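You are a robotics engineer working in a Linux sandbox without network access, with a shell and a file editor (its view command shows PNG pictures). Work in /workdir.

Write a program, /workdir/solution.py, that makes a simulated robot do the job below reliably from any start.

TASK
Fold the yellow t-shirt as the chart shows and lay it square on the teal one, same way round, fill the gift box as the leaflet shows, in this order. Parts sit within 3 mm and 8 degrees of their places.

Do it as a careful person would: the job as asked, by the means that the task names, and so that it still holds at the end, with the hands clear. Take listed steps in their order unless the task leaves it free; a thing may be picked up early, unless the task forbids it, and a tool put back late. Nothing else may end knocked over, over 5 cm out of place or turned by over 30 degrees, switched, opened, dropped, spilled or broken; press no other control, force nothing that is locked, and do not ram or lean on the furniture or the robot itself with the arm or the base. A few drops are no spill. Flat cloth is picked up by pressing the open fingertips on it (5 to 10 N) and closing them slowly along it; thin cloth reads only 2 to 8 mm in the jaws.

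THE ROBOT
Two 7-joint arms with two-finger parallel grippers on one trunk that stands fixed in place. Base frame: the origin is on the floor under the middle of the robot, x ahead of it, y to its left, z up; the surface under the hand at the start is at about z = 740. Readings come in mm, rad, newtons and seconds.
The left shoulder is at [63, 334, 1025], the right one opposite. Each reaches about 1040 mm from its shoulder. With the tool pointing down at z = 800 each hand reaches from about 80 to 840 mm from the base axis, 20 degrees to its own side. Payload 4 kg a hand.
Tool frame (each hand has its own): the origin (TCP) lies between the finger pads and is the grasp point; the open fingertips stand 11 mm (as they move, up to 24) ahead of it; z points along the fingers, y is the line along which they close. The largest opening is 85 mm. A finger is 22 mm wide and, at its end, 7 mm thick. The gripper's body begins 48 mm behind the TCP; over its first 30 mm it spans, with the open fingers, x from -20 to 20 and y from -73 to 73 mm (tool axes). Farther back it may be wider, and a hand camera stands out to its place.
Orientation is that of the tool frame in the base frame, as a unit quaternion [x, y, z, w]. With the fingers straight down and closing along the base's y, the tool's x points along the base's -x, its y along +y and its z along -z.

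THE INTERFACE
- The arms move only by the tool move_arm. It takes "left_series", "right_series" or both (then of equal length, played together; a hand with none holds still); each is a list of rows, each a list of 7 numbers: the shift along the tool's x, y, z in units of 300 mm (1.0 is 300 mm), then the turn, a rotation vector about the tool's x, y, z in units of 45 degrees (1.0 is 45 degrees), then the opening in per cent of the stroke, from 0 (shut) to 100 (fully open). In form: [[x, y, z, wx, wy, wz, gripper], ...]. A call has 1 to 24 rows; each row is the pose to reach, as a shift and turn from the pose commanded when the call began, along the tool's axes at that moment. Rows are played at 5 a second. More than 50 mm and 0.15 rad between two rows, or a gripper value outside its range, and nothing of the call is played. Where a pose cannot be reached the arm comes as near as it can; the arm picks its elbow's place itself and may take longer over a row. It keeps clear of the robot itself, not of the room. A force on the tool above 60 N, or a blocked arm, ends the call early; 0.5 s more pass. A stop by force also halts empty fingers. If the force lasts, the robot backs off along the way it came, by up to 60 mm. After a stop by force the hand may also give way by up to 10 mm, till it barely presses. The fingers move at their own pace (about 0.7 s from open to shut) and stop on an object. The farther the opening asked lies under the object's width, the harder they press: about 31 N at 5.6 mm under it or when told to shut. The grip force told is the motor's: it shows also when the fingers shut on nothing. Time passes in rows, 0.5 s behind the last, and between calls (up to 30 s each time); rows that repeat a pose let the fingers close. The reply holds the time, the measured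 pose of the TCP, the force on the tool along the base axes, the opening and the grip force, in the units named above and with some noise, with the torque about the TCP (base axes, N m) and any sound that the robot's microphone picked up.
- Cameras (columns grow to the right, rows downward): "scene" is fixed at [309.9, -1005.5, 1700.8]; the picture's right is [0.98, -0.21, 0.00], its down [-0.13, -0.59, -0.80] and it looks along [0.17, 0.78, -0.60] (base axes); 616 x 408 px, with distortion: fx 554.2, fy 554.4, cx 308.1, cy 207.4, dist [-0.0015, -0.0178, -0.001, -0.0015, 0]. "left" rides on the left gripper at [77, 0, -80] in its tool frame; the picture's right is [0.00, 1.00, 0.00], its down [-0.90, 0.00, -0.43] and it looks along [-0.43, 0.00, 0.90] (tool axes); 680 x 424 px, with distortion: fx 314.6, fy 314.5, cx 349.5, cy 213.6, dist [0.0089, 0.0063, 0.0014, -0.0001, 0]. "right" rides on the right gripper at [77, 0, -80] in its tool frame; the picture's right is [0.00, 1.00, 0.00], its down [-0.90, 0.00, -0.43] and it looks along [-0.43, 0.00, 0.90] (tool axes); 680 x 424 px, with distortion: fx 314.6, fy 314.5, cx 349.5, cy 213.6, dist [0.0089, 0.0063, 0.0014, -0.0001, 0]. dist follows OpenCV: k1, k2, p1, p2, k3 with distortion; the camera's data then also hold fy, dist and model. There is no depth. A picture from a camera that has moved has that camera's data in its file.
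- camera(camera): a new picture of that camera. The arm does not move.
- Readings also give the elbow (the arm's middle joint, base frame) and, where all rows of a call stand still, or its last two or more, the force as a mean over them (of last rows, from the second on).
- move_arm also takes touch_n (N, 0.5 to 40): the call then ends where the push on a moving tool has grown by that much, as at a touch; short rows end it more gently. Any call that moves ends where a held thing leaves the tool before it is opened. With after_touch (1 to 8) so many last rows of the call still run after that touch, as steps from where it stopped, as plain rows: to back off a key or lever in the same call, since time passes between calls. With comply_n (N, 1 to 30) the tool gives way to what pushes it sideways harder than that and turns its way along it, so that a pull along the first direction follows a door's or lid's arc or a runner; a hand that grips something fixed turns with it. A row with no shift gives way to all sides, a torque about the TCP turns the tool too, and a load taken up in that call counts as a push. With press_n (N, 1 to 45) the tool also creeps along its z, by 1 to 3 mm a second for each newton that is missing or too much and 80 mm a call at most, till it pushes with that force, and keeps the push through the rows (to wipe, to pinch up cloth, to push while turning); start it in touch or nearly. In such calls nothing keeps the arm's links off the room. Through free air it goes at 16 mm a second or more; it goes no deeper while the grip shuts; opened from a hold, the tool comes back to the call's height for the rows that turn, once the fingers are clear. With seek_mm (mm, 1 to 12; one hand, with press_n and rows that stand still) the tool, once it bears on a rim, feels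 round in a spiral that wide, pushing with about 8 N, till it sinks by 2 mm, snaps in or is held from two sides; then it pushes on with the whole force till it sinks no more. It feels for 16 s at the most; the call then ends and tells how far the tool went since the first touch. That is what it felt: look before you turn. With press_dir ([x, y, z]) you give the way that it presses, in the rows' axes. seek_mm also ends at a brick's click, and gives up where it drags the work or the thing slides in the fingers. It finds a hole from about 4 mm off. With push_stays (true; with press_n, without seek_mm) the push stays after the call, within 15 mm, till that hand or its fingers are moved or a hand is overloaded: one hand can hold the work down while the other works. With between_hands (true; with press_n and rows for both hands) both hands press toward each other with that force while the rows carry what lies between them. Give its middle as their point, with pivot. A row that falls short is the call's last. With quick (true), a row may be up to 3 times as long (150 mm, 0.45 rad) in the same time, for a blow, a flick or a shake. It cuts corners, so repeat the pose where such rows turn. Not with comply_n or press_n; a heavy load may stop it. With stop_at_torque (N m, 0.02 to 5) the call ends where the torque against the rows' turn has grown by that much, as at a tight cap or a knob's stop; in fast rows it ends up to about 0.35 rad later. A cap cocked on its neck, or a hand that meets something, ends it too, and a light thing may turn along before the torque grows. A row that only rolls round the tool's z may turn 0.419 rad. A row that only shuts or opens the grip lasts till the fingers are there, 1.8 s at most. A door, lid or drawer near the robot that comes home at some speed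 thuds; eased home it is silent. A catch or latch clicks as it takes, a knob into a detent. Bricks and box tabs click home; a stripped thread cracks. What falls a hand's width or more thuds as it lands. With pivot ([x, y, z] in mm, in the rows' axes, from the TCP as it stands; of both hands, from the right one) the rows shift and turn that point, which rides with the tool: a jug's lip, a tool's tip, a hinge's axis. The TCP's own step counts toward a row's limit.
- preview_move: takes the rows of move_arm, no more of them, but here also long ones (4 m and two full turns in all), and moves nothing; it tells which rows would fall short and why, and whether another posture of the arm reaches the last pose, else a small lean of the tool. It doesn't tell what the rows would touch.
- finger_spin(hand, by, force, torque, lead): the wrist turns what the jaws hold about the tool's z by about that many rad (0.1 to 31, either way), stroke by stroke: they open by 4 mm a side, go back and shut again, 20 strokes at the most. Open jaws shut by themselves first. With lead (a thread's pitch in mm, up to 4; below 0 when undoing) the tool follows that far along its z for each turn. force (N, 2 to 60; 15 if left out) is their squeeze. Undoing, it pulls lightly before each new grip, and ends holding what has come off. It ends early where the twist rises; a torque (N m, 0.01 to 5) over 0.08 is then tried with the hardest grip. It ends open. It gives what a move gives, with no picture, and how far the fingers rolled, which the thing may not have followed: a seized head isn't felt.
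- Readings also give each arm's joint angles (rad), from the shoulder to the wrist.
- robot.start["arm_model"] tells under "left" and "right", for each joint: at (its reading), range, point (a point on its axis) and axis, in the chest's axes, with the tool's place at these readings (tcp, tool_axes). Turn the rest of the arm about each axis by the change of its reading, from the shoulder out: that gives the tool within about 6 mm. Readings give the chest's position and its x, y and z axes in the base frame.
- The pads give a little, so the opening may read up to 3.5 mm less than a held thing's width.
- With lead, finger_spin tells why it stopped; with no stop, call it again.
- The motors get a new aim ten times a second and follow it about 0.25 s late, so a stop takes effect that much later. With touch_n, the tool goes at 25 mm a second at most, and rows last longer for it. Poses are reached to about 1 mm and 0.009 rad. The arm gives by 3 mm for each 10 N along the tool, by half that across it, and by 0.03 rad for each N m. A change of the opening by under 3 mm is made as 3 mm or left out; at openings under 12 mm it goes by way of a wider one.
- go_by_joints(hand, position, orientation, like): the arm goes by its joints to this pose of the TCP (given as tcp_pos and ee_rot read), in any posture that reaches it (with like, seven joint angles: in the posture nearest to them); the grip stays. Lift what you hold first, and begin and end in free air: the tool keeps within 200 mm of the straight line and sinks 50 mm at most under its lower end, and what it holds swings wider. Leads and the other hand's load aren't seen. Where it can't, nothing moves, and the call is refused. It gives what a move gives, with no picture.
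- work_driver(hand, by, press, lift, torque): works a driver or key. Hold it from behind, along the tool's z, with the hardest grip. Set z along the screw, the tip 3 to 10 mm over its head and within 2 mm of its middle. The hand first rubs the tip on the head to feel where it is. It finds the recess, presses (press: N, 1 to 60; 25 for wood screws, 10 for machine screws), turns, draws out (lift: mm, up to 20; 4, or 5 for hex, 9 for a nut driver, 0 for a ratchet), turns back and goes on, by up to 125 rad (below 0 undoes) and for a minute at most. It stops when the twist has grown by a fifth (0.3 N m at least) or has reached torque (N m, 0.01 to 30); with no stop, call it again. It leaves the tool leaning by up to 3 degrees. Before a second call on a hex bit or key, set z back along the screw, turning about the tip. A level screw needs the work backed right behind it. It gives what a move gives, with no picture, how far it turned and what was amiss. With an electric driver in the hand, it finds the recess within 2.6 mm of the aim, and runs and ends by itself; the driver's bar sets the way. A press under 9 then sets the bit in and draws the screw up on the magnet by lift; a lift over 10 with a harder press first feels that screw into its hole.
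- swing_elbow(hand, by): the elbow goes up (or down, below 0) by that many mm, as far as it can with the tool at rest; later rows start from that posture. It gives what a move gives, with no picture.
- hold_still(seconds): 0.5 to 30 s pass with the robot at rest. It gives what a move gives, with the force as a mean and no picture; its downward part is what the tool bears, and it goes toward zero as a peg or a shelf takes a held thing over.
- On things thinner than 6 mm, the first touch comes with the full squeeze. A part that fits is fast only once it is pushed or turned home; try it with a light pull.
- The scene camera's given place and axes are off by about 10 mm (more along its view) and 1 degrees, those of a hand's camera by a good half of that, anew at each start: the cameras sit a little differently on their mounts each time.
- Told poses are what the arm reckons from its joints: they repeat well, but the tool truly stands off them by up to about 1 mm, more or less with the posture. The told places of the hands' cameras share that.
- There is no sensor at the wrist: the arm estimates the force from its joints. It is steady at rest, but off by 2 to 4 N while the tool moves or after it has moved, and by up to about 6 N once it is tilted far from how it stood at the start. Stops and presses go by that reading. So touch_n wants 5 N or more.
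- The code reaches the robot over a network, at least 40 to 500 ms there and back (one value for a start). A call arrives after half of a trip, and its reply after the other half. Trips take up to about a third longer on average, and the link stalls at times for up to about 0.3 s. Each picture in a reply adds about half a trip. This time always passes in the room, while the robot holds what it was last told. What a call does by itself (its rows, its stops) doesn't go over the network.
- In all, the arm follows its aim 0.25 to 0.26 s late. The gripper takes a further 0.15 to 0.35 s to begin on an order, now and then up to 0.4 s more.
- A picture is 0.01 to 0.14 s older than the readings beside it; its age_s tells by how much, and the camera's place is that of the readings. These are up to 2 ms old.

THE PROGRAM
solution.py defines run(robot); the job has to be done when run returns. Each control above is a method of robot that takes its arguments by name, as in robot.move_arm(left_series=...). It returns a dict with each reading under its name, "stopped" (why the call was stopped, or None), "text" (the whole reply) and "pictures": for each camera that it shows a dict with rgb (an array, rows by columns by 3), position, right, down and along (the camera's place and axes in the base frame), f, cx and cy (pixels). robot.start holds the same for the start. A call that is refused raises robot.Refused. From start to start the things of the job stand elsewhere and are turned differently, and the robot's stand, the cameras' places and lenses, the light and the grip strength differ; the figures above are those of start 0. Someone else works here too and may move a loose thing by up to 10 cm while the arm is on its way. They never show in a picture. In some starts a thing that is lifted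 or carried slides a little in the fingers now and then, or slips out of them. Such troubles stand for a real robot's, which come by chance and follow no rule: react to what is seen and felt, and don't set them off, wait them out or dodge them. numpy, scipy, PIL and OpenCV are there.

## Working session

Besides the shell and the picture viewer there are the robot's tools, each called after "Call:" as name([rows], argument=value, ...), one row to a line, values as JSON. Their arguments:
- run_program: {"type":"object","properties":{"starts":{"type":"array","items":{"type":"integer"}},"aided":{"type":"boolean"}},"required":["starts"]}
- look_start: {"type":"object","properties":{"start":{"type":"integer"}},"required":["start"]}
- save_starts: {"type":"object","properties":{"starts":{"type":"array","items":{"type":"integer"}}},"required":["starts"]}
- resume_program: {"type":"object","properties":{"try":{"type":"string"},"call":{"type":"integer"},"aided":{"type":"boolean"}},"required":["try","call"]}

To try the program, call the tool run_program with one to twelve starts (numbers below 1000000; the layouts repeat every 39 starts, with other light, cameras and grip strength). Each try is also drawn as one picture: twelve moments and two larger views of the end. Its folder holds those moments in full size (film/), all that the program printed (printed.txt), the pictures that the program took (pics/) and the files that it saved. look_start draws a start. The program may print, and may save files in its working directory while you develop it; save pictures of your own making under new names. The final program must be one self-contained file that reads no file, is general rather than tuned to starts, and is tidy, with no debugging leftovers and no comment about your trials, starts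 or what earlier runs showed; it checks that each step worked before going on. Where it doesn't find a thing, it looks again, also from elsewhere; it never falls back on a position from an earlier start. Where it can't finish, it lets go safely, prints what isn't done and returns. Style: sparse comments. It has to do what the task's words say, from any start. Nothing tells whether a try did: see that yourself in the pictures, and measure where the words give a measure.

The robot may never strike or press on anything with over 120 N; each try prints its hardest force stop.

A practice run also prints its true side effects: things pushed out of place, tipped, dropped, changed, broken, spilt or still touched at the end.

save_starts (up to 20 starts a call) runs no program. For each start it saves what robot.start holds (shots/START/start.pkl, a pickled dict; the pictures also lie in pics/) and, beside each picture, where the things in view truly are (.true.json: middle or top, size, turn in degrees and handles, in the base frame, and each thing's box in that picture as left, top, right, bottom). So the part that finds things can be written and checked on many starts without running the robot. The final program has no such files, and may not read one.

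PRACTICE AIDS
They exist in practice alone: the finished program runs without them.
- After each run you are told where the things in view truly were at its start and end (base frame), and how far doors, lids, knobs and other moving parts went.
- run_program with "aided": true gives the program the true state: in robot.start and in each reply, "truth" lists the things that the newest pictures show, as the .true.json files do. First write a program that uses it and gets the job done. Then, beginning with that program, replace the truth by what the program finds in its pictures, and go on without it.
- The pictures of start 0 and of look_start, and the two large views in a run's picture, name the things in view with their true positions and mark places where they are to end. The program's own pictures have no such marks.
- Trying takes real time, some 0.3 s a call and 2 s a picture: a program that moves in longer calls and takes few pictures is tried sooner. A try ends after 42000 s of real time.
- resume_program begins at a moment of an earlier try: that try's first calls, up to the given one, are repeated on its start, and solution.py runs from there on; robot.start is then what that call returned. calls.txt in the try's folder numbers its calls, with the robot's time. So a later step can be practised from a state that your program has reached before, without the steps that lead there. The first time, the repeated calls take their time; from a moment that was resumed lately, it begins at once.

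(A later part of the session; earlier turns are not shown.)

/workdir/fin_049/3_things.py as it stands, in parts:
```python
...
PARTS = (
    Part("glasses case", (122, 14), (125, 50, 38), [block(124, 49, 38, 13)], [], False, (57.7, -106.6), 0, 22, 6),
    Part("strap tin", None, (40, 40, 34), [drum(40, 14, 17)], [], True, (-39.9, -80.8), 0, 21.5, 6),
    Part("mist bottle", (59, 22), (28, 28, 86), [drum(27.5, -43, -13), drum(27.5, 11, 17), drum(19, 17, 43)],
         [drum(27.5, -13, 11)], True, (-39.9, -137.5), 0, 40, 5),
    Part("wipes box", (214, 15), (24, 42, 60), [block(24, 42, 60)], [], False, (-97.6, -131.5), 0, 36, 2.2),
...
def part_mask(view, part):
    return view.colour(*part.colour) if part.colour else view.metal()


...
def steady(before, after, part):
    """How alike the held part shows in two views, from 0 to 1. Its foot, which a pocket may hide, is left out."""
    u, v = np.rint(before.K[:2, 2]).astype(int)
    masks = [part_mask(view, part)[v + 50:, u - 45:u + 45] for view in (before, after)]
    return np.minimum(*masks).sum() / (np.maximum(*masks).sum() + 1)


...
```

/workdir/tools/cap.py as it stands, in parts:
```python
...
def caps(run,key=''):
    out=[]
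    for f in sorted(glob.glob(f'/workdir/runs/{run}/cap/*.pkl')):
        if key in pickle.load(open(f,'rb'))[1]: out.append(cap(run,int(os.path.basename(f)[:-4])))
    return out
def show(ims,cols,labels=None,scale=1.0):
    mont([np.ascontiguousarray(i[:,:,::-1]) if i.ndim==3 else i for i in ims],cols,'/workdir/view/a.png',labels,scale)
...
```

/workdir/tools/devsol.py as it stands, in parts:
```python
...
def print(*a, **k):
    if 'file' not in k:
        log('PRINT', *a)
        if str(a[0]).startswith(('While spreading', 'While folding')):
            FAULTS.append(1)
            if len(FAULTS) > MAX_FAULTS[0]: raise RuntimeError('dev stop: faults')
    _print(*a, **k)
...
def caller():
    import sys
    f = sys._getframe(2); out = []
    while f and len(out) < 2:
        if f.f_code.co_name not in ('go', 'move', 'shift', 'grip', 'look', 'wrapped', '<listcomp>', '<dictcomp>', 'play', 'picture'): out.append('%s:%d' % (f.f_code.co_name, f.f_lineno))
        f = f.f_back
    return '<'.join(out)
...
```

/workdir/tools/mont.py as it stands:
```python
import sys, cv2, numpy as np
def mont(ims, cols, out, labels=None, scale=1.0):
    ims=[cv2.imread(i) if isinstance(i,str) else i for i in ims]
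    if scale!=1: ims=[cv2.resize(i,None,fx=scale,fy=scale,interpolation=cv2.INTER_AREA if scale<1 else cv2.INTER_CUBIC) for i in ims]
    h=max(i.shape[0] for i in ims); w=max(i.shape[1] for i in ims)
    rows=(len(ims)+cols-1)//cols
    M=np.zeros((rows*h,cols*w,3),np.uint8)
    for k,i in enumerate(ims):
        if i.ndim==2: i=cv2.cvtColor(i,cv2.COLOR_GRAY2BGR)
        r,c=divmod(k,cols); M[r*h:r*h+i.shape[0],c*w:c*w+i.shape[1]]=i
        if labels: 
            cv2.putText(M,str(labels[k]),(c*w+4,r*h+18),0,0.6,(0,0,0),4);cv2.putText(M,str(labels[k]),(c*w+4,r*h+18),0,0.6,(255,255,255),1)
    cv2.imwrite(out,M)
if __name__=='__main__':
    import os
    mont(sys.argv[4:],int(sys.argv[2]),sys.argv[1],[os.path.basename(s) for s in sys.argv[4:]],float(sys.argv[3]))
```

```bash
cd /workdir && cat fin/8_fold.py fin/9_run.py
```

```text
# Folding

TEAL_SIZE = (229, 189)


def arc(grip, end, rot, n, rise):
    """Poses along the arc that turns the gripped edge over, flattened by rise so that the crease stays down."""
    start, turn = grip.p + grip.slide, (rot * grip.rot.inv()).as_rotvec()
    way, height = at(end - start, 0), end[2] - start[2]
    size = (way @ way + height ** 2) / (2 * np.linalg.norm(way))
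    poses = []
    for f in np.arange(1, n + 1) / n:
        angle = f * (math.pi - math.asin(height / size))
        z = max(size * math.sin(angle) * (1 - (1 - rise) * math.sin(math.pi * f)), 6)
        poses.append(tips(start + unit(way) * size * (1 - math.cos(angle)) + z * UP, Rot.from_rotvec(f * turn) * grip.rot))
    return poses


def follow(arms, plans):
    arms.play({hand: [(*pose, 0) for pose in plan.path] for hand, plan in plans.items()})
    check_hold(arms, plans)


def crease(view, shirt, k, low, high):
    """How far out from the middle the crease on one side lies, or None where it is hidden."""
    s, t = np.mgrid[low:high:2, 40:160]
    grid = shirt.point(s, k * t, TABLE + 10)
    yellow, bare = (view.sample(image, grid) > 0.5 for image in (view.colour(*YELLOW), view.table()))
    edges = [t[0, last] for row, beyond in zip(yellow, bare) if row.any()
             for last in [np.flatnonzero(row)[-1]] if beyond[last + 3:last + 9].sum() > 3]
    return float(np.median(edges)) if len(edges) > 5 else None


def peel(grip, way, rot, lead):
    """Poses that roll the gripped edge over, keeping low, in step with another edge that has lead millimetres to go."""
    start, turn, length = grip.p + grip.slide, (rot * grip.rot.inv()).as_rotvec(), np.linalg.norm(way)
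    poses = []
    for f in np.arange(1, 15) / 14:
        gone = max(length - (1 - f) * max(lead, length), 0)
        z = min(6 + 7 * math.sqrt(gone), 36, 26 + (length - gone) / 3)
        poses.append(tips(start + unit(way) * gone + z * UP, Rot.from_rotvec(f * turn) * grip.rot))
    return poses


def fold_side(bench, shirt, k):
    arms, inward, hem = bench.arms, -k * shirt.left, shirt.end(1)
    aims = {"left": (77, hem - 60, hem - 8), "right": (93, -160, -60)}
    s, t = shirt.border(1, k, -150, -60)
    sleeve = shirt.point(s, uniform_filter1d(t, 15), CLOTH)
    lead = 2 * (np.abs(t).max() - 50 - aims["right"][0])

    def grip(hand, rot):
        if hand == "left":
            return corner_grip(shirt, k, rot)
        line = closing_line(rot, inward)
        return Grip(sleeve[np.argmin(sleeve @ (line + 2 * inward))] + 14 * unit(line + 2 * inward), rot, 15 * line * (line @ inward))

    def plan(hand, cost, rot):
        taken = grip(hand, rot)
        slack = 20 if hand == "left" else 68 - 30 * (closing_line(rot, inward) @ inward) ** 2
        last = down(posture(hand, taken.p, rot)[0], 38, shirt.yaw + 90) if hand == "right" and k < 0 else rot
        way = max(2 * (abs(shirt.local(taken.p + taken.slide)[1]) - aims[hand][0]) - slack, 40)
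        return Plan(cost, taken, peel(taken, way * inward, last, lead))

    ends = {hand: grip(hand, down(shirt.yaw)).p for hand in HANDS}
    plans = choose(arms, {hand: [plan(hand, *stance) for stance in stances(hand, [p, p + 160 * inward + 40 * UP], shirt.yaw + 90)]
                          for hand, p in ends.items()})
    pinch(arms, shirt, plans, force=0)
    follow(arms, plans)
    for _ in range(3):
        seen = {hand: crease(arms.look(hand), shirt, k, *aims[hand][1:]) for hand in HANDS}
        errors = {hand: t - aims[hand][0] for hand, t in seen.items() if t and t > aims[hand][0] + 2}
        if not errors:
            break
        carry(arms, {hand: (arms.pose[hand].p + inward * min(1.8 * error, 50),) for hand, error in errors.items()}, step=15, wait=1)
    leave(arms, HANDS, 40 * inward - 8 * UP, 30)


def fold_hem(bench, shirt):
    arms, back, middle = bench.arms, -shirt.along, shirt.edge[:, 0].min() + 222

    def plan(hand, cost, rot):
        grip = corner_grip(shirt, SIDE[hand], rot, TABLE + 0.5)
        s, t = shirt.local(grip.p + grip.slide)
        flap = s - middle - 18 - 20 * (closing_line(rot, back) @ shirt.left) ** 2
        end = shirt.point(middle - flap, t + 2 * SIDE[hand], TABLE + 50)
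        return Plan(cost, grip, arc(grip, end, splayed(hand, down(posture(hand, grip.p, rot)[0]), 12), 16, 0.75))

    plans = choose(arms, {hand: [plan(hand, *stance) for stance in stances(hand, [corner_grip(shirt, k, down(0)).p], shirt.yaw + 15 * k)]
                          for hand, k in SIDE.items()})
    pinch(arms, shirt, plans, force=0)
    follow(arms, plans)
    leave(arms, HANDS, 45 * back - 6 * UP)


def pile(bench):
    """The frame of the teal shirt, with s toward its collar."""
    return Frame(bench.box.point(-3, 55, 0), bench.box.yaw)


def turn_over(bench, packet, teal):
    """Lifts the packet by its fold, and lays it face up on the teal shirt from the far edge toward the robot."""
    arms, length = bench.arms, packet.end(1) - packet.edge[:, 0].min()
    for splay in range(14, 33, 3):
        grips = {hand: corner_grip(packet, k, splayed(hand, down(packet.yaw + 90), splay), TABLE + 8) for hand, k in SIDE.items()}
        if all(reaches(hand, *tips(grip.p + 45 * UP, grip.rot)) for hand, grip in grips.items()):
            break
    pinch(arms, packet, choose(arms, {hand: [Plan(0, grip, [])] for hand, grip in grips.items()}), 46)
    middle, held = np.mean([fingertips(arms, hand) for hand in HANDS], 0), dict(arms.pose)

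    def bring(p, yaw, **options):
        for pitch in range(0, 80, 2):
            turn = pitched(turned(yaw - packet.yaw), pitch)
            goals = {hand: (p + turn.apply(held[hand].p - middle), turn * held[hand].rot) for hand in HANDS}
            if all(reaches(hand, *goal) for hand, goal in goals.items()):
                break
        carry(arms, goals, **options)

    bring(middle + 130 * UP - 50 * packet.along, packet.yaw, step=35)
    bring(at(middle, TABLE + 330) - 90 * packet.along, packet.yaw, step=35)
    bring(teal.point(-10, 0, TEAL_TOP + length + 70), teal.yaw)
    bring(teal.point(130, 0, TEAL_TOP + length - 5), teal.yaw, wait=3)
    for f in (0.5, 1):
        bring(teal.point(130 - 213 * f, 0, TEAL_TOP + length - 5 - (length - 35) * f), teal.yaw, step=25)
    leave(arms, HANDS, 6 * UP - 45 * teal.along)


def reach_over(arms, p, yaw, opening):
    """Brings the right fingertips over p, as upright as they reach. Returns the orientation."""
    rot = down(yaw, next((lean for lean in range(0, 60, 3) if reaches("right", *tips(p + 90 * UP, down(yaw, lean)))), 60))
    arms.move("right", *tips(p + 90 * UP, rot), opening)
    return rot


def pat(bench):
    """Pats the folded shirt flat, from its collar toward the robot."""
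    arms, teal = bench.arms, pile(bench)
    spots = [teal.point(s, t, TEAL_TOP) for s in (50, 10, -30, -80) for t in (40, -40)]
    arms.travel({"left": park("left")})
    rot = reach_over(arms, spots[0], outward("right", teal.origin) / 2, 45)
    for p in spots:
        arms.move("right", *tips(p + 55 * UP, rot))
        arms.play({"right": [(*tips(p + z * UP, rot), 45) for z in (30, 12, 12, 35, 55)]})


def packed(bench):
    """The folded shirt's outline in the frame of the teal one."""
    teal = pile(bench)
    bench.arms.travel({"right": (*gaze(teal.point(-60, 0, 1130), teal.point(0, 0, TEAL_TOP)), 100)})
    return Outline(bench.arms.look("right"), teal.origin, teal.yaw, TEAL_TOP + 15)


def tuck(arms, shirt, k):
    """Pushes in a layer that sticks out between the corners of one side. False if there is none."""
    corners = np.array([shirt.edge[np.argmax(shirt.edge @ (end, k))] for end in (-1, 1)])
    s, t = shirt.border(1, k, *corners[:, 0])
    out = k * t - np.maximum(k * np.interp(s, *corners.T) + 8, TEAL_SIZE[1] / 2 - 2)
    if out.max() < 10:
        return False
    stretch = s[out > out.max() / 2]
    spots = shirt.point(np.arange(stretch.max() - 5, stretch.min() - 6, -24), t[out.argmax()] + 17 * k, (RIM if k > 0 else FOAM) + 2)
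    rot = reach_over(arms, spots[0], shirt.yaw, 0)
    for p in spots:
        arms.move("right", *tips(p + 40 * UP, rot))
        arms.move("right", *tips(p, rot), step=20)
        arms.shift(["right"], -k * (out.max() + 18) * shirt.left, step=8, wait=1)
        arms.shift(["right"], 8 * k * shirt.left + 40 * UP)
    return True


def tidy(bench):
    """Pats the folded shirt and tucks in its sides. Returns its outline."""
    pat(bench)
    shirt = packed(bench)
    tucked = [tuck(bench.arms, shirt, k) for k in (1, -1)]
    return packed(bench) if any(tucked) else shirt


def overhang(shirt):
    """By how much the folded shirt's edges or size miss those of the teal one, at the worst."""
    edges = np.array([shirt.edge.max(0), -shirt.edge.min(0)]) - np.divide(TEAL_SIZE, 2)
    return float(max(np.abs(edges).max(), np.abs(edges.sum(0)).max()))


# The job

def find_shirt(bench):
    for y in (0, -250, 200):
        try:
            shirt = overlook(bench, vec(bench.front + 310, bench.line + y, TABLE))
            return shirt if np.abs(shirt.edge).max() < Outline.SPAN - 5 else overlook(bench, shirt.middle)
        except Fault:
            continue
    raise Fault("the yellow shirt was not found")


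def take_off_box(bench, shirt):
    """Brings a shirt that lies badly on the teal one back to the table."""
    arms, teal = bench.arms, pile(bench)
    shirt = Outline(shirt.view, teal.origin, teal.yaw, TEAL_TOP + 10)
    places = [p for s in range(-70, 71, 35) for t in (-50, 0, 50) if shirt.covers(vec(s, t)) for p in [shirt.point(s, t, TEAL_TOP + 4)]]
    p = min(places, key=lambda p: np.linalg.norm(p - shirt.middle))
    arms.travel({"left": park("left")})
    pinch(arms, shirt, choose(arms, {"right": [Plan(cost, Grip(p, rot, np.zeros(3)), []) for cost, rot in stances("right", [p], 90)]}), 70)
    arms.rise(1200)
    put_down(bench)


def next_hold(bench, shirt, toward):
    """A place on the outline and its inward bearing: a flat sleeve, else the tip toward a point, else the likeliest cuff."""
    gathered, flat = ([cuff for cuff in shirt.cuffs(*size) if bench.support(cuff[1]) == TABLE] for size in CUFFS)
    if not gathered:
        raise Fault("the shirt does not lie on the table")
    misfit, middle, inward = min(flat, key=lambda cuff: cuff[0])
    if misfit < 0.3:
        # The corner by which the shirt hangs decides which of its faces comes to lie on top.
        return middle + 27 * heading(inward + (-90 if shirt.shows_print() else 90)), inward
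    return min(gathered, key=lambda cuff: cuff[0] if toward is None else np.linalg.norm(cuff[1] - toward))[1:]


def spread(bench):
    """Works the shirt till it lies flat and face down with its hem on the far side. Returns its outline."""
    arms, draws, tip = bench.arms, 0, None
    for _ in range(16):
        try:
            shirt, toward, tip = find_shirt(bench), tip, None
            body = shirt.body()
            flat = bool(body) and body.flat()
            if flat and not body.shows_print():
                return body
            if body and not flat and draws < 3:
                draws += 1
                lay_by_hem(bench, body)
            elif shirt.covers(shirt.local(pile(bench).point(*np.mgrid[-70:71:35, -50:51:50], 0))).sum() > 2:
                take_off_box(bench, shirt)
            else:
                draws, shirt = 0, shirt if np.ptp(shirt.edge, axis=0).max() > 330 else overlook(bench, shirt.middle, 1080)
                hang_up(arms, shirt, *next_hold(bench, shirt, body.point(-170, 300, TABLE) if flat else toward))
                catch_tip(arms)
                tip = lay_by_tips(bench)
        except Fault as fault:
            print("While spreading the shirt:", fault)
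            put_down(bench)
    raise Fault("the shirt could not be spread out")


def persist(bench, step):
    """Does a step, and again if its grip was missed."""
    for _ in range(2):
        try:
            return step()
        except Missed as fault:
            print("While folding the shirt:", fault)
            put_down(bench)
    return step()


def fold_shirt(bench):
    body = spread(bench)

    def seen(s, z, level, *bounds):
        """The outline from over s, if its left edge, its right edge and its length lie within their bounds."""
        shirt = Outline(overlook(bench, body.point(s, 0, 0), z).view, body.origin, body.yaw, TABLE + level)
        measures = shirt.edge[:, 1].max(), -shirt.edge[:, 1].min(), np.ptp(shirt.edge[:, 0])
        if not all(low < measure < high for measure, (low, high) in zip(measures, bounds)):
            raise Fault("the shirt does not lie as it should")
        return shirt

    out, tucked, whole, halved = (170, 300), (50, 135), (390, 490), (185, 280)
    persist(bench, lambda: fold_side(bench, seen(0, 1370, 4, out, out, whole), 1))
    persist(bench, lambda: fold_side(bench, seen(0, 1370, 8, tucked, out, whole), -1))
    persist(bench, lambda: fold_hem(bench, seen(0, 1370, 8, tucked, tucked, whole)))
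    persist(bench, lambda: turn_over(bench, seen(-110, 1150, 14, tucked, tucked, halved), pile(bench)))


def pack_shirt(bench):
    for _ in range(3):
        try:
            clear_table(bench)
            fold_shirt(bench)
            if overhang(tidy(bench)) > 25:
                raise Fault("the shirt does not lie square on the teal one")
            return
        except Fault as fault:
            print("While folding the shirt:", fault)
            put_down(bench)
    raise Fault("the shirt could not be folded")


def run(robot):
    arms, remaining, undone = Arms(robot), list(PARTS), ["the shirt is not folded neatly on the teal one"]
    try:
        bench = Bench(arms)
        pack_shirt(bench)
        undone.clear()
        fill_box(bench, remaining)
    except (Fault, robot.Refused) as fault:
        print("Stopped:", fault)
    try:
        arms.unload()
        arms.travel({hand: park(hand) for hand in HANDS})
    except (Fault, robot.Refused) as fault:
        print("While drawing back:", fault)
    undone += ["the %s is not in its pocket" % part.name for part in remaining]
    print("Not done: " + "; ".join(undone) if undone else "Done.")
```

```bash
cd /workdir && ls runs | tail -20; ls runs/049_start1035 | head; cat tools/cap.py; grep -n "wipes" runs/049_start1035/printed.txt | head; ls tools src
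```

```text
046_start1031
046_start1032
046_start1033
046_start1034
046_start1035
047_start1031
048_start1020
048_start1022
048_start1031
048_start1035
048_start29
048_start62
049_start1020
049_start1022
049_start1031
049_start1035
049_start29
049_start46
049_start62
049_start88
calls.txt
cap
film
film.png
log.txt
optics.pkl
pics
printed.txt
solution.py
import os,sys,time; sys.path.insert(0,'/workdir/tools')
from lib import *
from mont import mont
exec(''.join(open(f).read() for f in sorted(glob.glob('/workdir/fin/[0-9]*.py'))))
np.set_printoptions(precision=1,suppress=True,linewidth=200)
def cap(run,n):
    h,c,p,t,L=pickle.load(open(f'/workdir/runs/{run}/cap/{n:03d}.pkl','rb'))
    p['rgb']=cv2.imdecode(p['rgb'],1)
    o=f'/workdir/runs/{run}/optics.pkl'
    v=View(p,*(pickle.load(open(o,'rb')).get(h,()) if os.path.exists(o) else ()))
    v.hand,v.caller,v.truth,v.last,v.n=h,c,{x['name']:x for x in t or []},L,n
    return v
def caps(run,key=''):
    out=[]
    for f in sorted(glob.glob(f'/workdir/runs/{run}/cap/*.pkl')):
        if key in pickle.load(open(f,'rb'))[1]: out.append(cap(run,int(os.path.basename(f)[:-4])))
    return out
def show(ims,cols,labels=None,scale=1.0):
    mont([np.ascontiguousarray(i[:,:,::-1]) if i.ndim==3 else i for i in ims],cols,'/workdir/view/a.png',labels,scale)
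import os
if __name__=='__main__' and len(sys.argv)>3:
    run,cols,scale=sys.argv[1],int(sys.argv[2]),float(sys.argv[3])
    vs=sum([[cap(run,int(a))] if a.isdigit() else caps(run,a) for a in sys.argv[4:]],[])
    show([v.rgb for v in vs],cols,['%d %s %s'%(v.n,v.hand[0],v.caller.split('<')[0]) for v in vs],scale)
2:While filling the box: forced drop of the wipes box 0.5
src:
base.py
calib.py
cloth.py
d23.py
d24.py
d25.py
d26.py
d27.py
d30.py
d35.py
d38.py
d39.py
d40.py
d43.py
d47.py
d48.py
dev.py
devcloth.py
devfull.py
devlog.py
devres.py
exp1.py
exp10.py
exp11.py
exp12.py
exp13.py
exp2.py
exp3.py
exp4.py
exp5.py
exp6.py
exp7.py
exp8.py
exp9.py
keys.py
kin.py
partsonly.py
vision0.py

tools:
bx.py
cap.py
d14.py
d18.py
devsol.py
ed.py
f18.py
final.py
final2.py
fing.py
fing2.py
lib.py
lint.py
mock.py
mont.py
neck.py
ov.py
ov2.py
pic.py
plan.py
seats.py
starts.json
steps.py
t1.py
t10.py
t11.py
t12.py
t13.py
t14.py
t15.py
t16.py
t17.py
t18.py
t19.py
t2.py
t20.py
t21.py
t22.py
t23.py
t24.py
t3.py
t4.py
t5.py
t6.py
t7.py
t8.py
t9.py
tk.py
```

```bash
cd /workdir && cat src/devfull.py; cat src/d48.py; cat mk.sh
```

```text
def corners():
    t = TRUTH.get('yellow t-shirt')
    return (np.array(t['own_corners'] + [t['neck']]).astype(int), t['top_z'], t['lies_open']) if t else (np.zeros((5, 3)),)
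traced('crease', lambda r, *a: (r,))
traced('lowest_tip', lambda r, *a: (r, corners()[0][1:3]))
traced('choose', lambda r, *a: [(h, round(p.cost), round(posture(h, p.grip.p, p.grip.rot)[0]), round(math.degrees(np.linalg.norm(posture(h, p.grip.p, p.grip.rot)[1])))) for h, p in r.items()])
traced('overhang', lambda r, *a: (r,))
traced('seated', lambda r, *a: (r,))
_change = Outline.change
def _ch(self, view, p):
    r = _change(self, view, p); log('    change', r); return r
Outline.change = _ch
def profile(o):
    try:
        log('   sides', [[round(o.side(k, s)) for k in (1, -1)] for s in (-170, -100, -30, 100, 180) if s < o.end(1)], 'ends', o.edge[:, 0].min(), o.end(1), 'area', int(o.mask.sum()), o.origin, o.yaw, *corners())
    except Fault: log('   sides ?')
def before(name):
    f = globals()[name]
    def wrapped(bench, o, *a):
        log('STEP', name, 'call', CALLS[0]); profile(o); return f(bench, o, *a)
    globals()[name] = wrapped
for _n in ('lay_by_hem', 'fold_side', 'fold_hem', 'turn_over'): before(_n)
_carry = carry
def carry(arms, goals, **o):
    _carry(arms, goals, **o)
    if 'turn_over' in __import__('sys')._getframe(2).f_code.co_name and o.get('wait'):
        arms.robot.camera(camera='scene'); log('   hang', *corners())
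def final_looks(arms, c):
    arms.go({'left': gaze(vec(c[0] - 130, c[1] + 330, 1000), at(c, 770), -90) + (100,), 'right': gaze(vec(c[0] - 40, c[1], 1130), at(c, 770)) + (100,)})
    arms.look('left'); arms.look('right'); t = TRUTH.get('yellow t-shirt')
    if t: log('END', c, (np.array(t['corners']) - at(c, 765)).astype(int), t['top_z'], (corners()[0] - at(c, 765)).astype(int))
_tidy = tidy
def tidy(bench):
    r = _tidy(bench); final_looks(bench.arms, pile(bench).origin); return r
_clear = clear_table
def clear_table(bench):
    pickle.dump(bench.arms.optics, open('optics.pkl', 'wb')); _clear(bench)
    log('front', bench.front, 'end', bench.end, 'line', bench.line, 'box', bench.box.origin, bench.box.yaw)
_run = run
def run(robot):
    _run(Spy(robot))


def run(robot):
    arms = Arms(Spy(robot))
    bench = Bench(arms)
    clear_table(bench)
    rng = np.random.default_rng(int(robot.start['pictures']['left']['rgb'].sum()))
    order = [PARTS[k].name for k in rng.permutation(5)]
    drops, slides = {order[0]: 0, order[1]: rng.uniform(0.3, 0.9)}, set(order[1:])
    real, real_grasp, real_seat = sight_box, grasp, seat
    def dropping(bench, part, empty, lean):
        if part.name in drops:
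            f = drops.pop(part.name)
            p, rot = arms.pose['right']
            q = bench.box.point(*np.add(part.pocket, (-50, -70)), p[2])
            arms.move('right', p + (q - p) * f - 25 * UP * (f == 0))
            p = arms.pose['right'].p
            arms.play({'right': [(p + unit(q - p) * 15 * k * (f > 0), rot, 100) for k in (0, 1, 2, 3)]})
            raise Fault('forced drop of the %s %.1f' % (part.name, f))
        return real(bench, part, empty, lean)
    def sliding(bench, hand, part, p, rot):
        ok = real_grasp(bench, hand, part, p, rot)
        if ok and part.name in slides and part.name not in drops and __import__('sys')._getframe(1).f_code.co_name == 'take':
            slides.remove(part.name)
            dx, dz, _ = rng.uniform(3, 7) * heading(rng.uniform(-60, 60) + rng.choice((0, 180)))
            log('SLIDE', part.name, dx, dz)
            arms.move(hand, p + 20 * UP); arms.move(hand, p + 0.3 * UP, step=5, wait=1)
            arms.grip([hand], (part.size[1] + 6) / 0.85)
            arms.move(hand, p - dx * unit(at(rot.apply([1, 0, 0]), 0)) - dz * UP, wait=1)
            clamp(arms, hand, part, part.size[1])
            hover(arms, hand, arms.pose[hand].p, rot, TRAVEL)
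        return ok
    def seating(bench, part, lean):
        t = [t for n, t in TRUTH.items() if part.name in n][0]; p = arms.measured('right').p
        log('HELD', Frame(p, bench.box.yaw + part.yaw).local(np.array(t['centre'])), t['centre'][2] - part.size[2] / 2 - p[2] + grip_height(part, lean), t['tilt'])
        log('SEAT', part.name, FLOOR + 0.5 + grip_height(part, lean)); r = real_seat(bench, part, lean); log('SEATED', r); return r
    traced('slide', lambda r, *a: (r,)); traced('steady', lambda r, *a: (r,))
    globals().update(sight_box=dropping, grasp=sliding, seat=seating)
    remaining = list(PARTS)
    fill_box(bench, remaining)
    print('remaining', [p.name for p in remaining])
    bench.survey([])
    print([(t['foot_top_z'][0], t.get('tilt')) for part in PARTS for n, t in TRUTH.items() if part.name in n])
#!/bin/bash
cd /workdir; cat $(ls fin/[0-9]*.py) src/devlog.py "$@" > solution.py; python3 -c "import solution"; python3 -m pyflakes solution.py 2>/dev/null
```

```bash
cd /workdir && cat > tools/t25.py <<'E'
from cap import *
run=sys.argv[1]
vs=caps(run)
for v in vs:
    t=[t for n,t in v.truth.items() if 'wipes' in n]
    print(v.n,v.caller[:50],[(np.round(x['centre']),x.get('tilt')) for x in t])
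E
cd tools; python3 t25.py 049_start1035 | sed -n 30,70p; python3 - <<'E'
import json,glob
f=sorted(glob.glob('/workdir/shots/0/*.true.json')+glob.glob('/workdir/shots/0/pics/*.true.json'))
print(f)
for t in json.load(open(f[-1])) if isinstance(json.load(open(f[-1])),list) else json.load(open(f[-1])).get('things',[]):
    print(t)
E
```

```text
104 sight_box:924<dropping:1754 [(array([ 449., -106.,  770.]), 0)]
107 sight_box:924<dropping:1754 [(array([ 449., -106.,  770.]), 0)]
108 seat:943<seating:1770 [(array([ 449., -106.,  770.]), 0)]
113 seat:955<seating:1770 [(array([ 449., -106.,  770.]), 0)]
123 survey:684<fill_box:985 [(array([ 449., -106.,  770.]), 0)]
124 survey:684<fill_box:985 [(array([ 449., -106.,  770.]), 0)]
127 inspect:778<take:880 [(array([ 449., -106.,  770.]), 0)]
131 grasp:808<sliding:1756 [(array([ 449., -106.,  770.]), 0)]
135 sight_box:924<dropping:1754 [(array([ 449., -106.,  770.]), 0)]
138 sight_box:924<dropping:1754 [(array([ 449., -106.,  770.]), 0)]
139 seat:943<seating:1770 [(array([ 449., -106.,  770.]), 0)]
142 seat:955<seating:1770 [(array([ 449., -106.,  770.]), 0)]
146 insert:977<fill_box:986 [(array([ 449., -106.,  770.]), 0)]
149 survey:684<fill_box:985 [(array([ 449., -106.,  770.]), 0)]
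150 survey:684<fill_box:985 [(array([ 449., -106.,  770.]), 0)]
153 inspect:778<take:880 [(array([ 449., -106.,  770.]), 0)]
157 grasp:808<sliding:1756 [(array([ 449., -106.,  770.]), 0)]
167 sight_box:924<dropping:1754 [(array([ 449., -106.,  770.]), 0)]
170 sight_box:924<dropping:1754 [(array([ 449., -106.,  770.]), 0)]
171 seat:943<seating:1770 [(array([ 449., -106.,  770.]), 0)]
174 seat:955<seating:1770 [(array([ 449., -106.,  770.]), 0)]
178 insert:977<fill_box:986 [(array([ 449., -106.,  770.]), 0)]
181 survey:684<fill_box:985 [(array([ 449., -106.,  770.]), 0)]
182 survey:684<fill_box:985 [(array([ 449., -106.,  770.]), 0)]
185 inspect:778<take:880 [(array([ 449., -106.,  770.]), 0)]
191 grasp:808<sliding:1756 [(array([ 449., -105.,  770.]), 0)]
196 survey:684<fill_box:985 [(array([ 459., -173.,  761.]), 90)]
197 survey:684<fill_box:985 [(array([ 459., -173.,  761.]), 90)]
200 inspect:778<take:880 [(array([ 459., -173.,  761.]), 90)]
204 grasp:808<sliding:1756 [(array([ 458., -173.,  761.]), 90)]
213 inspect:778<stand_up:841 [(array([330.,  29., 761.]), 90)]
219 grasp:808<sliding:1756 [(array([330.,  30., 761.]), 90)]
228 inspect:778<take:880 []
234 grasp:808<sliding:1756 [(array([338.,  24., 770.]), 180)]
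246 sight_box:924<dropping:1754 [(array([ 528., -332.,  883.]), 179)]
249 sight_box:924<dropping:1754 [(array([ 576., -262.,  834.]), 180)]
250 seat:943<seating:1770 [(array([ 576., -262.,  834.]), 180)]
254 seat:955<seating:1770 [(array([ 573., -261.,  777.]), 179)]
258 insert:977<fill_box:986 [(array([ 573., -262.,  776.]), 180)]
261 survey:684<fill_box:985 [(array([ 573., -262.,  776.]), 180)]
262 survey:684<fill_box:985 [(array([ 573., -262.,  776.]), 180)]
['/workdir/shots/0/pics/000_left.true.json', '/workdir/shots/0/pics/000_right.true.json', '/workdir/shots/0/pics/000_scene.true.json']
{'name': 'yellow t-shirt', 'centre': [623.0, 363.0, 761.0], 'corners': [[720.0, 418.0, 744.0], [600.0, 490.0, 755.0], [515.0, 294.0, 747.0], [612.0, 256.0, 754.0]], 'top_z': 808.0, 'own_corners': [[588.0, 358.0, 751.0], [614.0, 366.0, 741.0], [649.0, 314.0, 741.0], [543.0, 419.0, 741.0]], 'lies_open': 0.22, 'neck': [657.0, 413.0, 743.0], 'box': [287, 165, 347, 212]}
{'name': 'small glasses case', 'centre': [489.0, 62.0, 759.0], 'size': [50.0, 125.0, 38.0], 'yaw': 80.0, 'tilt': 0, 'foot_top_z': [740.0, 778.0], 'box': [269, 248, 319, 270]}
{'name': 'strap tin', 'centre': [408.0, -231.0, 757.0], 'size': [40.0, 40.0, 34.0], 'yaw': 86.0, 'tilt': 0, 'foot_top_z': [740.0, 774.0], 'box': [273, 341, 292, 366]}
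{'name': 'lens mist bottle', 'centre': [468.0, -32.0, 783.0], 'size': [28.0, 28.0, 86.0], 'yaw': -149.0, 'tilt': 0, 'foot_top_z': [740.0, 826.0], 'box': [286, 261, 299, 294]}
{'name': 'sun stick', 'centre': [384.0, -60.0, 771.0], 'size': [22.0, 22.0, 62.0], 'yaw': 2.0, 'tilt': 0, 'foot_top_z': [740.0, 802.0], 'box': [254, 283, 265, 307]}
{'name': 'wipes box', 'centre': [658.0, 183.0, 770.0], 'size': [42.0, 24.0, 60.0], 'yaw': -71.0, 'tilt': 0, 'foot_top_z': [740.0, 800.0], 'box': [337, 205, 352, 232]}
{'name': 'folded teal t-shirt', 'centre': [717.0, -75.0, 754.0], 'size': [189.0, 229.0, 21.0], 'yaw': -90.0, 'tilt': 0, 'foot_top_z': [744.0, 765.0], 'box': [347, 252, 446, 315]}
{'name': 'gift box', 'centre': [720.0, -130.0, 754.0], 'size': [332.0, 262.0, 28.0], 'yaw': -90.0, 'tilt': 0, 'foot_top_z': [740.0, 768.0], 'box': [334, 241, 490, 367]}
```

```bash
cd /workdir && rm -f view/a.png; python3 tools/cap.py 049_start1035 3 0.9 185 191 200 204 213 219 228 234 258
```

```text
(no output)
```

View /workdir/view/a.png

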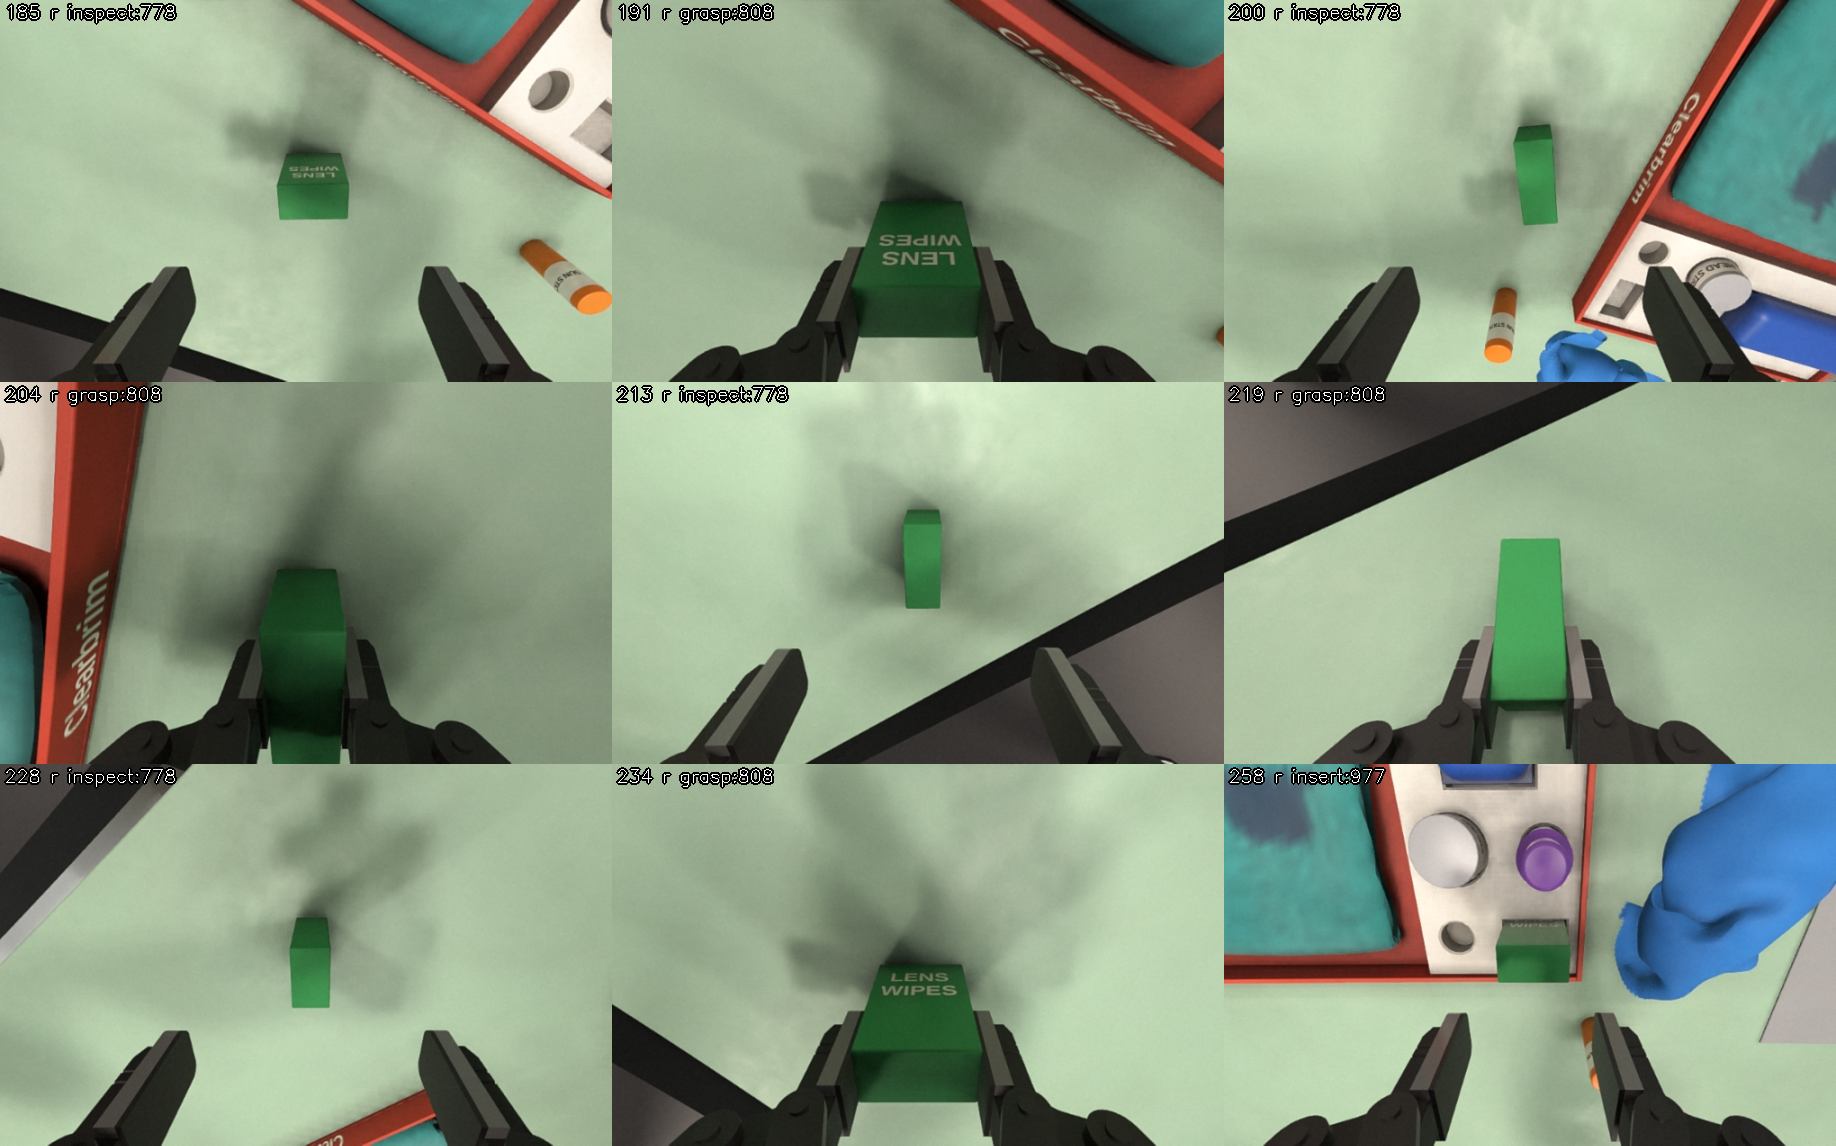

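```bash
cd /workdir && cat > tools/t26.py <<'E'
from cap import *
ims=[];labs=[]
for run in sys.argv[2:]:
    vs=caps(run,'seat:')
    first=None
    for v in vs:
        if v.caller.startswith('seat:943'): first=v; continue
        tcp=v.told_eye
        name=min(PARTS,key=lambda part: min([np.linalg.norm(np.array(t['centre'])-first.told_eye) for n,t in first.truth.items() if part.name in n]+[1e9]))
        if sys.argv[1] not in name.name: continue
        s=steady(first,v,name)
        t=[t for n,t in v.truth.items() if name.name in n]
        print(run,first.n,v.n,name.name,round(s,2),[(x['centre'],x['tilt']) for x in t])
        if s<0.8:
            for w in (first,v):
                ims.append(w.rgb[180:,230:470]); labs.append('%d %.2f'%(w.n,s))
                ims.append(np.repeat((part_mask(w,name)[180:,230:470]*255).astype(np.uint8)[...,None],3,2)); labs.append('')
show(ims,8,labs,1.0)
E
cd tools; rm -f ../view/a.png; python3 t26.py "" $(cd ../runs; ls -d 049_*)
```

```text
049_start1020 105 108 glasses case 0.91 [([776.0, -338.0, 765.0], 0)]
049_start1020 139 144 strap tin 0.84 [([685.0, -312.0, 779.0], 0)]
049_start1020 139 150 strap tin 0.7 [([683.0, -313.0, 778.0], 3)]
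049_start1020 139 156 strap tin 0.69 [([687.0, -313.0, 779.0], 2)]
049_start1020 184 187 strap tin 0.81 [([676.0, -313.0, 763.0], 0)]
049_start1020 216 221 mist bottle 0.98 [([680.0, -372.0, 805.0], 0)]
049_start1020 216 226 mist bottle 0.96 [([680.0, -373.0, 789.0], 0)]
049_start1020 272 275 wipes box 0.59 [([621.0, -369.0, 792.0], 1)]
049_start1020 305 309 wipes box 0.63 [([621.0, -369.0, 792.0], 1)]
049_start1020 393 397 wipes box 0.71 [([621.0, -368.0, 782.0], 0)]
049_start1020 426 429 sun stick 0.93 [([620.0, -311.0, 777.0], 0)]
049_start1022 105 108 glasses case 0.99 [([780.0, -238.0, 766.0], 1)]
049_start1022 137 140 strap tin 0.89 [([681.0, -211.0, 763.0], 0)]
049_start1022 301 304 mist bottle 0.97 [([681.0, -268.0, 789.0], 0)]
049_start1022 337 340 wipes box 0.94 [([624.0, -262.0, 778.0], 2)]
049_start1022 436 439 sun stick 0.94 [([623.0, -206.0, 777.0], 0)]
049_start1031 100 105 glasses case 0.74 [([730.0, -187.0, 772.0], 6)]
049_start1031 100 109 glasses case 0.69 [([729.0, -187.0, 770.0], 5)]
049_start1031 135 140 glasses case 0.71 [([731.0, -187.0, 772.0], 7)]
049_start1031 135 144 glasses case 0.8 [([731.0, -187.0, 770.0], 4)]
049_start1031 173 178 strap tin 0.93 [([638.0, -162.0, 779.0], 0)]
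049_start1031 173 184 strap tin 0.93 [([639.0, -161.0, 779.0], 2)]
049_start1031 173 190 strap tin 0.93 [([641.0, -161.0, 779.0], 1)]
049_start1031 219 222 strap tin 0.92 [([634.0, -162.0, 763.0], 0)]
049_start1031 261 264 mist bottle 0.86 [([634.0, -219.0, 789.0], 0)]
049_start1031 298 303 wipes box 0.68 [([577.0, -213.0, 791.0], 5)]
049_start1031 331 335 wipes box 0.9 [([578.0, -213.0, 778.0], 2)]
049_start1031 364 367 sun stick 0.96 [([577.0, -157.0, 777.0], 0)]
049_start1035 76 79 glasses case 0.99 [([729.0, -236.0, 765.0], 0)]
049_start1035 108 113 strap tin 0.14 [([629.0, -211.0, 775.0], 24)]
049_start1035 139 142 strap tin 0.82 [([631.0, -211.0, 763.0], 0)]
049_start1035 171 174 mist bottle 0.99 [([630.0, -268.0, 789.0], 0)]
049_start1035 250 254 wipes box 0.91 [([573.0, -261.0, 777.0], 179)]
049_start1035 322 325 sun stick 0.95 [([572.0, -205.0, 777.0], 0)]
049_start29 87 90 glasses case 1.0 [([778.0, -137.0, 765.0], 0)]
049_start29 151 156 strap tin 0.9 [([688.0, -111.0, 779.0], 1)]
049_start29 151 162 strap tin 0.91 [([686.0, -111.0, 779.0], 0)]
049_start29 151 168 strap tin 0.9 [([690.0, -111.0, 779.0], 1)]
049_start29 196 199 strap tin 0.9 [([681.0, -111.0, 763.0], 0)]
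049_start29 228 231 mist bottle 0.98 [([680.0, -168.0, 789.0], 0)]
049_start29 264 268 wipes box 0.83 [([624.0, -162.0, 779.0], 0)]
049_start29 297 300 sun stick 0.96 [([624.0, -106.0, 777.0], 0)]
049_start46 77 82 glasses case 0.75 [([730.0, -287.0, 768.0], 3)]
049_start46 126 131 strap tin 0.84 [([626.0, -262.0, 778.0], 16)]
049_start46 126 137 strap tin 0.79 [([623.0, -262.0, 779.0], 22)]
049_start46 126 143 strap tin 0.73 [([631.0, -262.0, 775.0], 33)]
049_start46 181 186 strap tin 0.9 [([633.0, -262.0, 765.0], 7)]
049_start46 292 295 mist bottle 0.99 [([633.0, -318.0, 789.0], 0)]
049_start46 326 329 wipes box 0.96 [([577.0, -313.0, 776.0], 0)]
049_start46 360 363 sun stick 0.96 [([575.0, -255.0, 777.0], 0)]
049_start62 75 79 glasses case 0.99 [([829.0, -187.0, 765.0], 0)]
049_start62 149 152 strap tin 0.93 [([731.0, -161.0, 763.0], 0)]
049_start62 182 185 mist bottle 0.86 [([731.0, -218.0, 789.0], 0)]
049_start62 214 218 wipes box 0.95 [([675.0, -212.0, 776.0], 1)]
049_start62 294 297 sun stick 0.94 [([674.0, -158.0, 777.0], 0)]
049_start88 77 81 glasses case 0.97 [([779.0, -187.0, 766.0], 1)]
049_start88 111 114 strap tin 0.88 [([679.0, -161.0, 763.0], 0)]
049_start88 248 251 mist bottle 0.98 [([680.0, -218.0, 789.0], 0)]
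049_start88 350 353 wipes box 0.97 [([622.0, -212.0, 776.0], 0)]
049_start88 410 413 sun stick 0.95 [([621.0, -154.0, 777.0], 0)]
```

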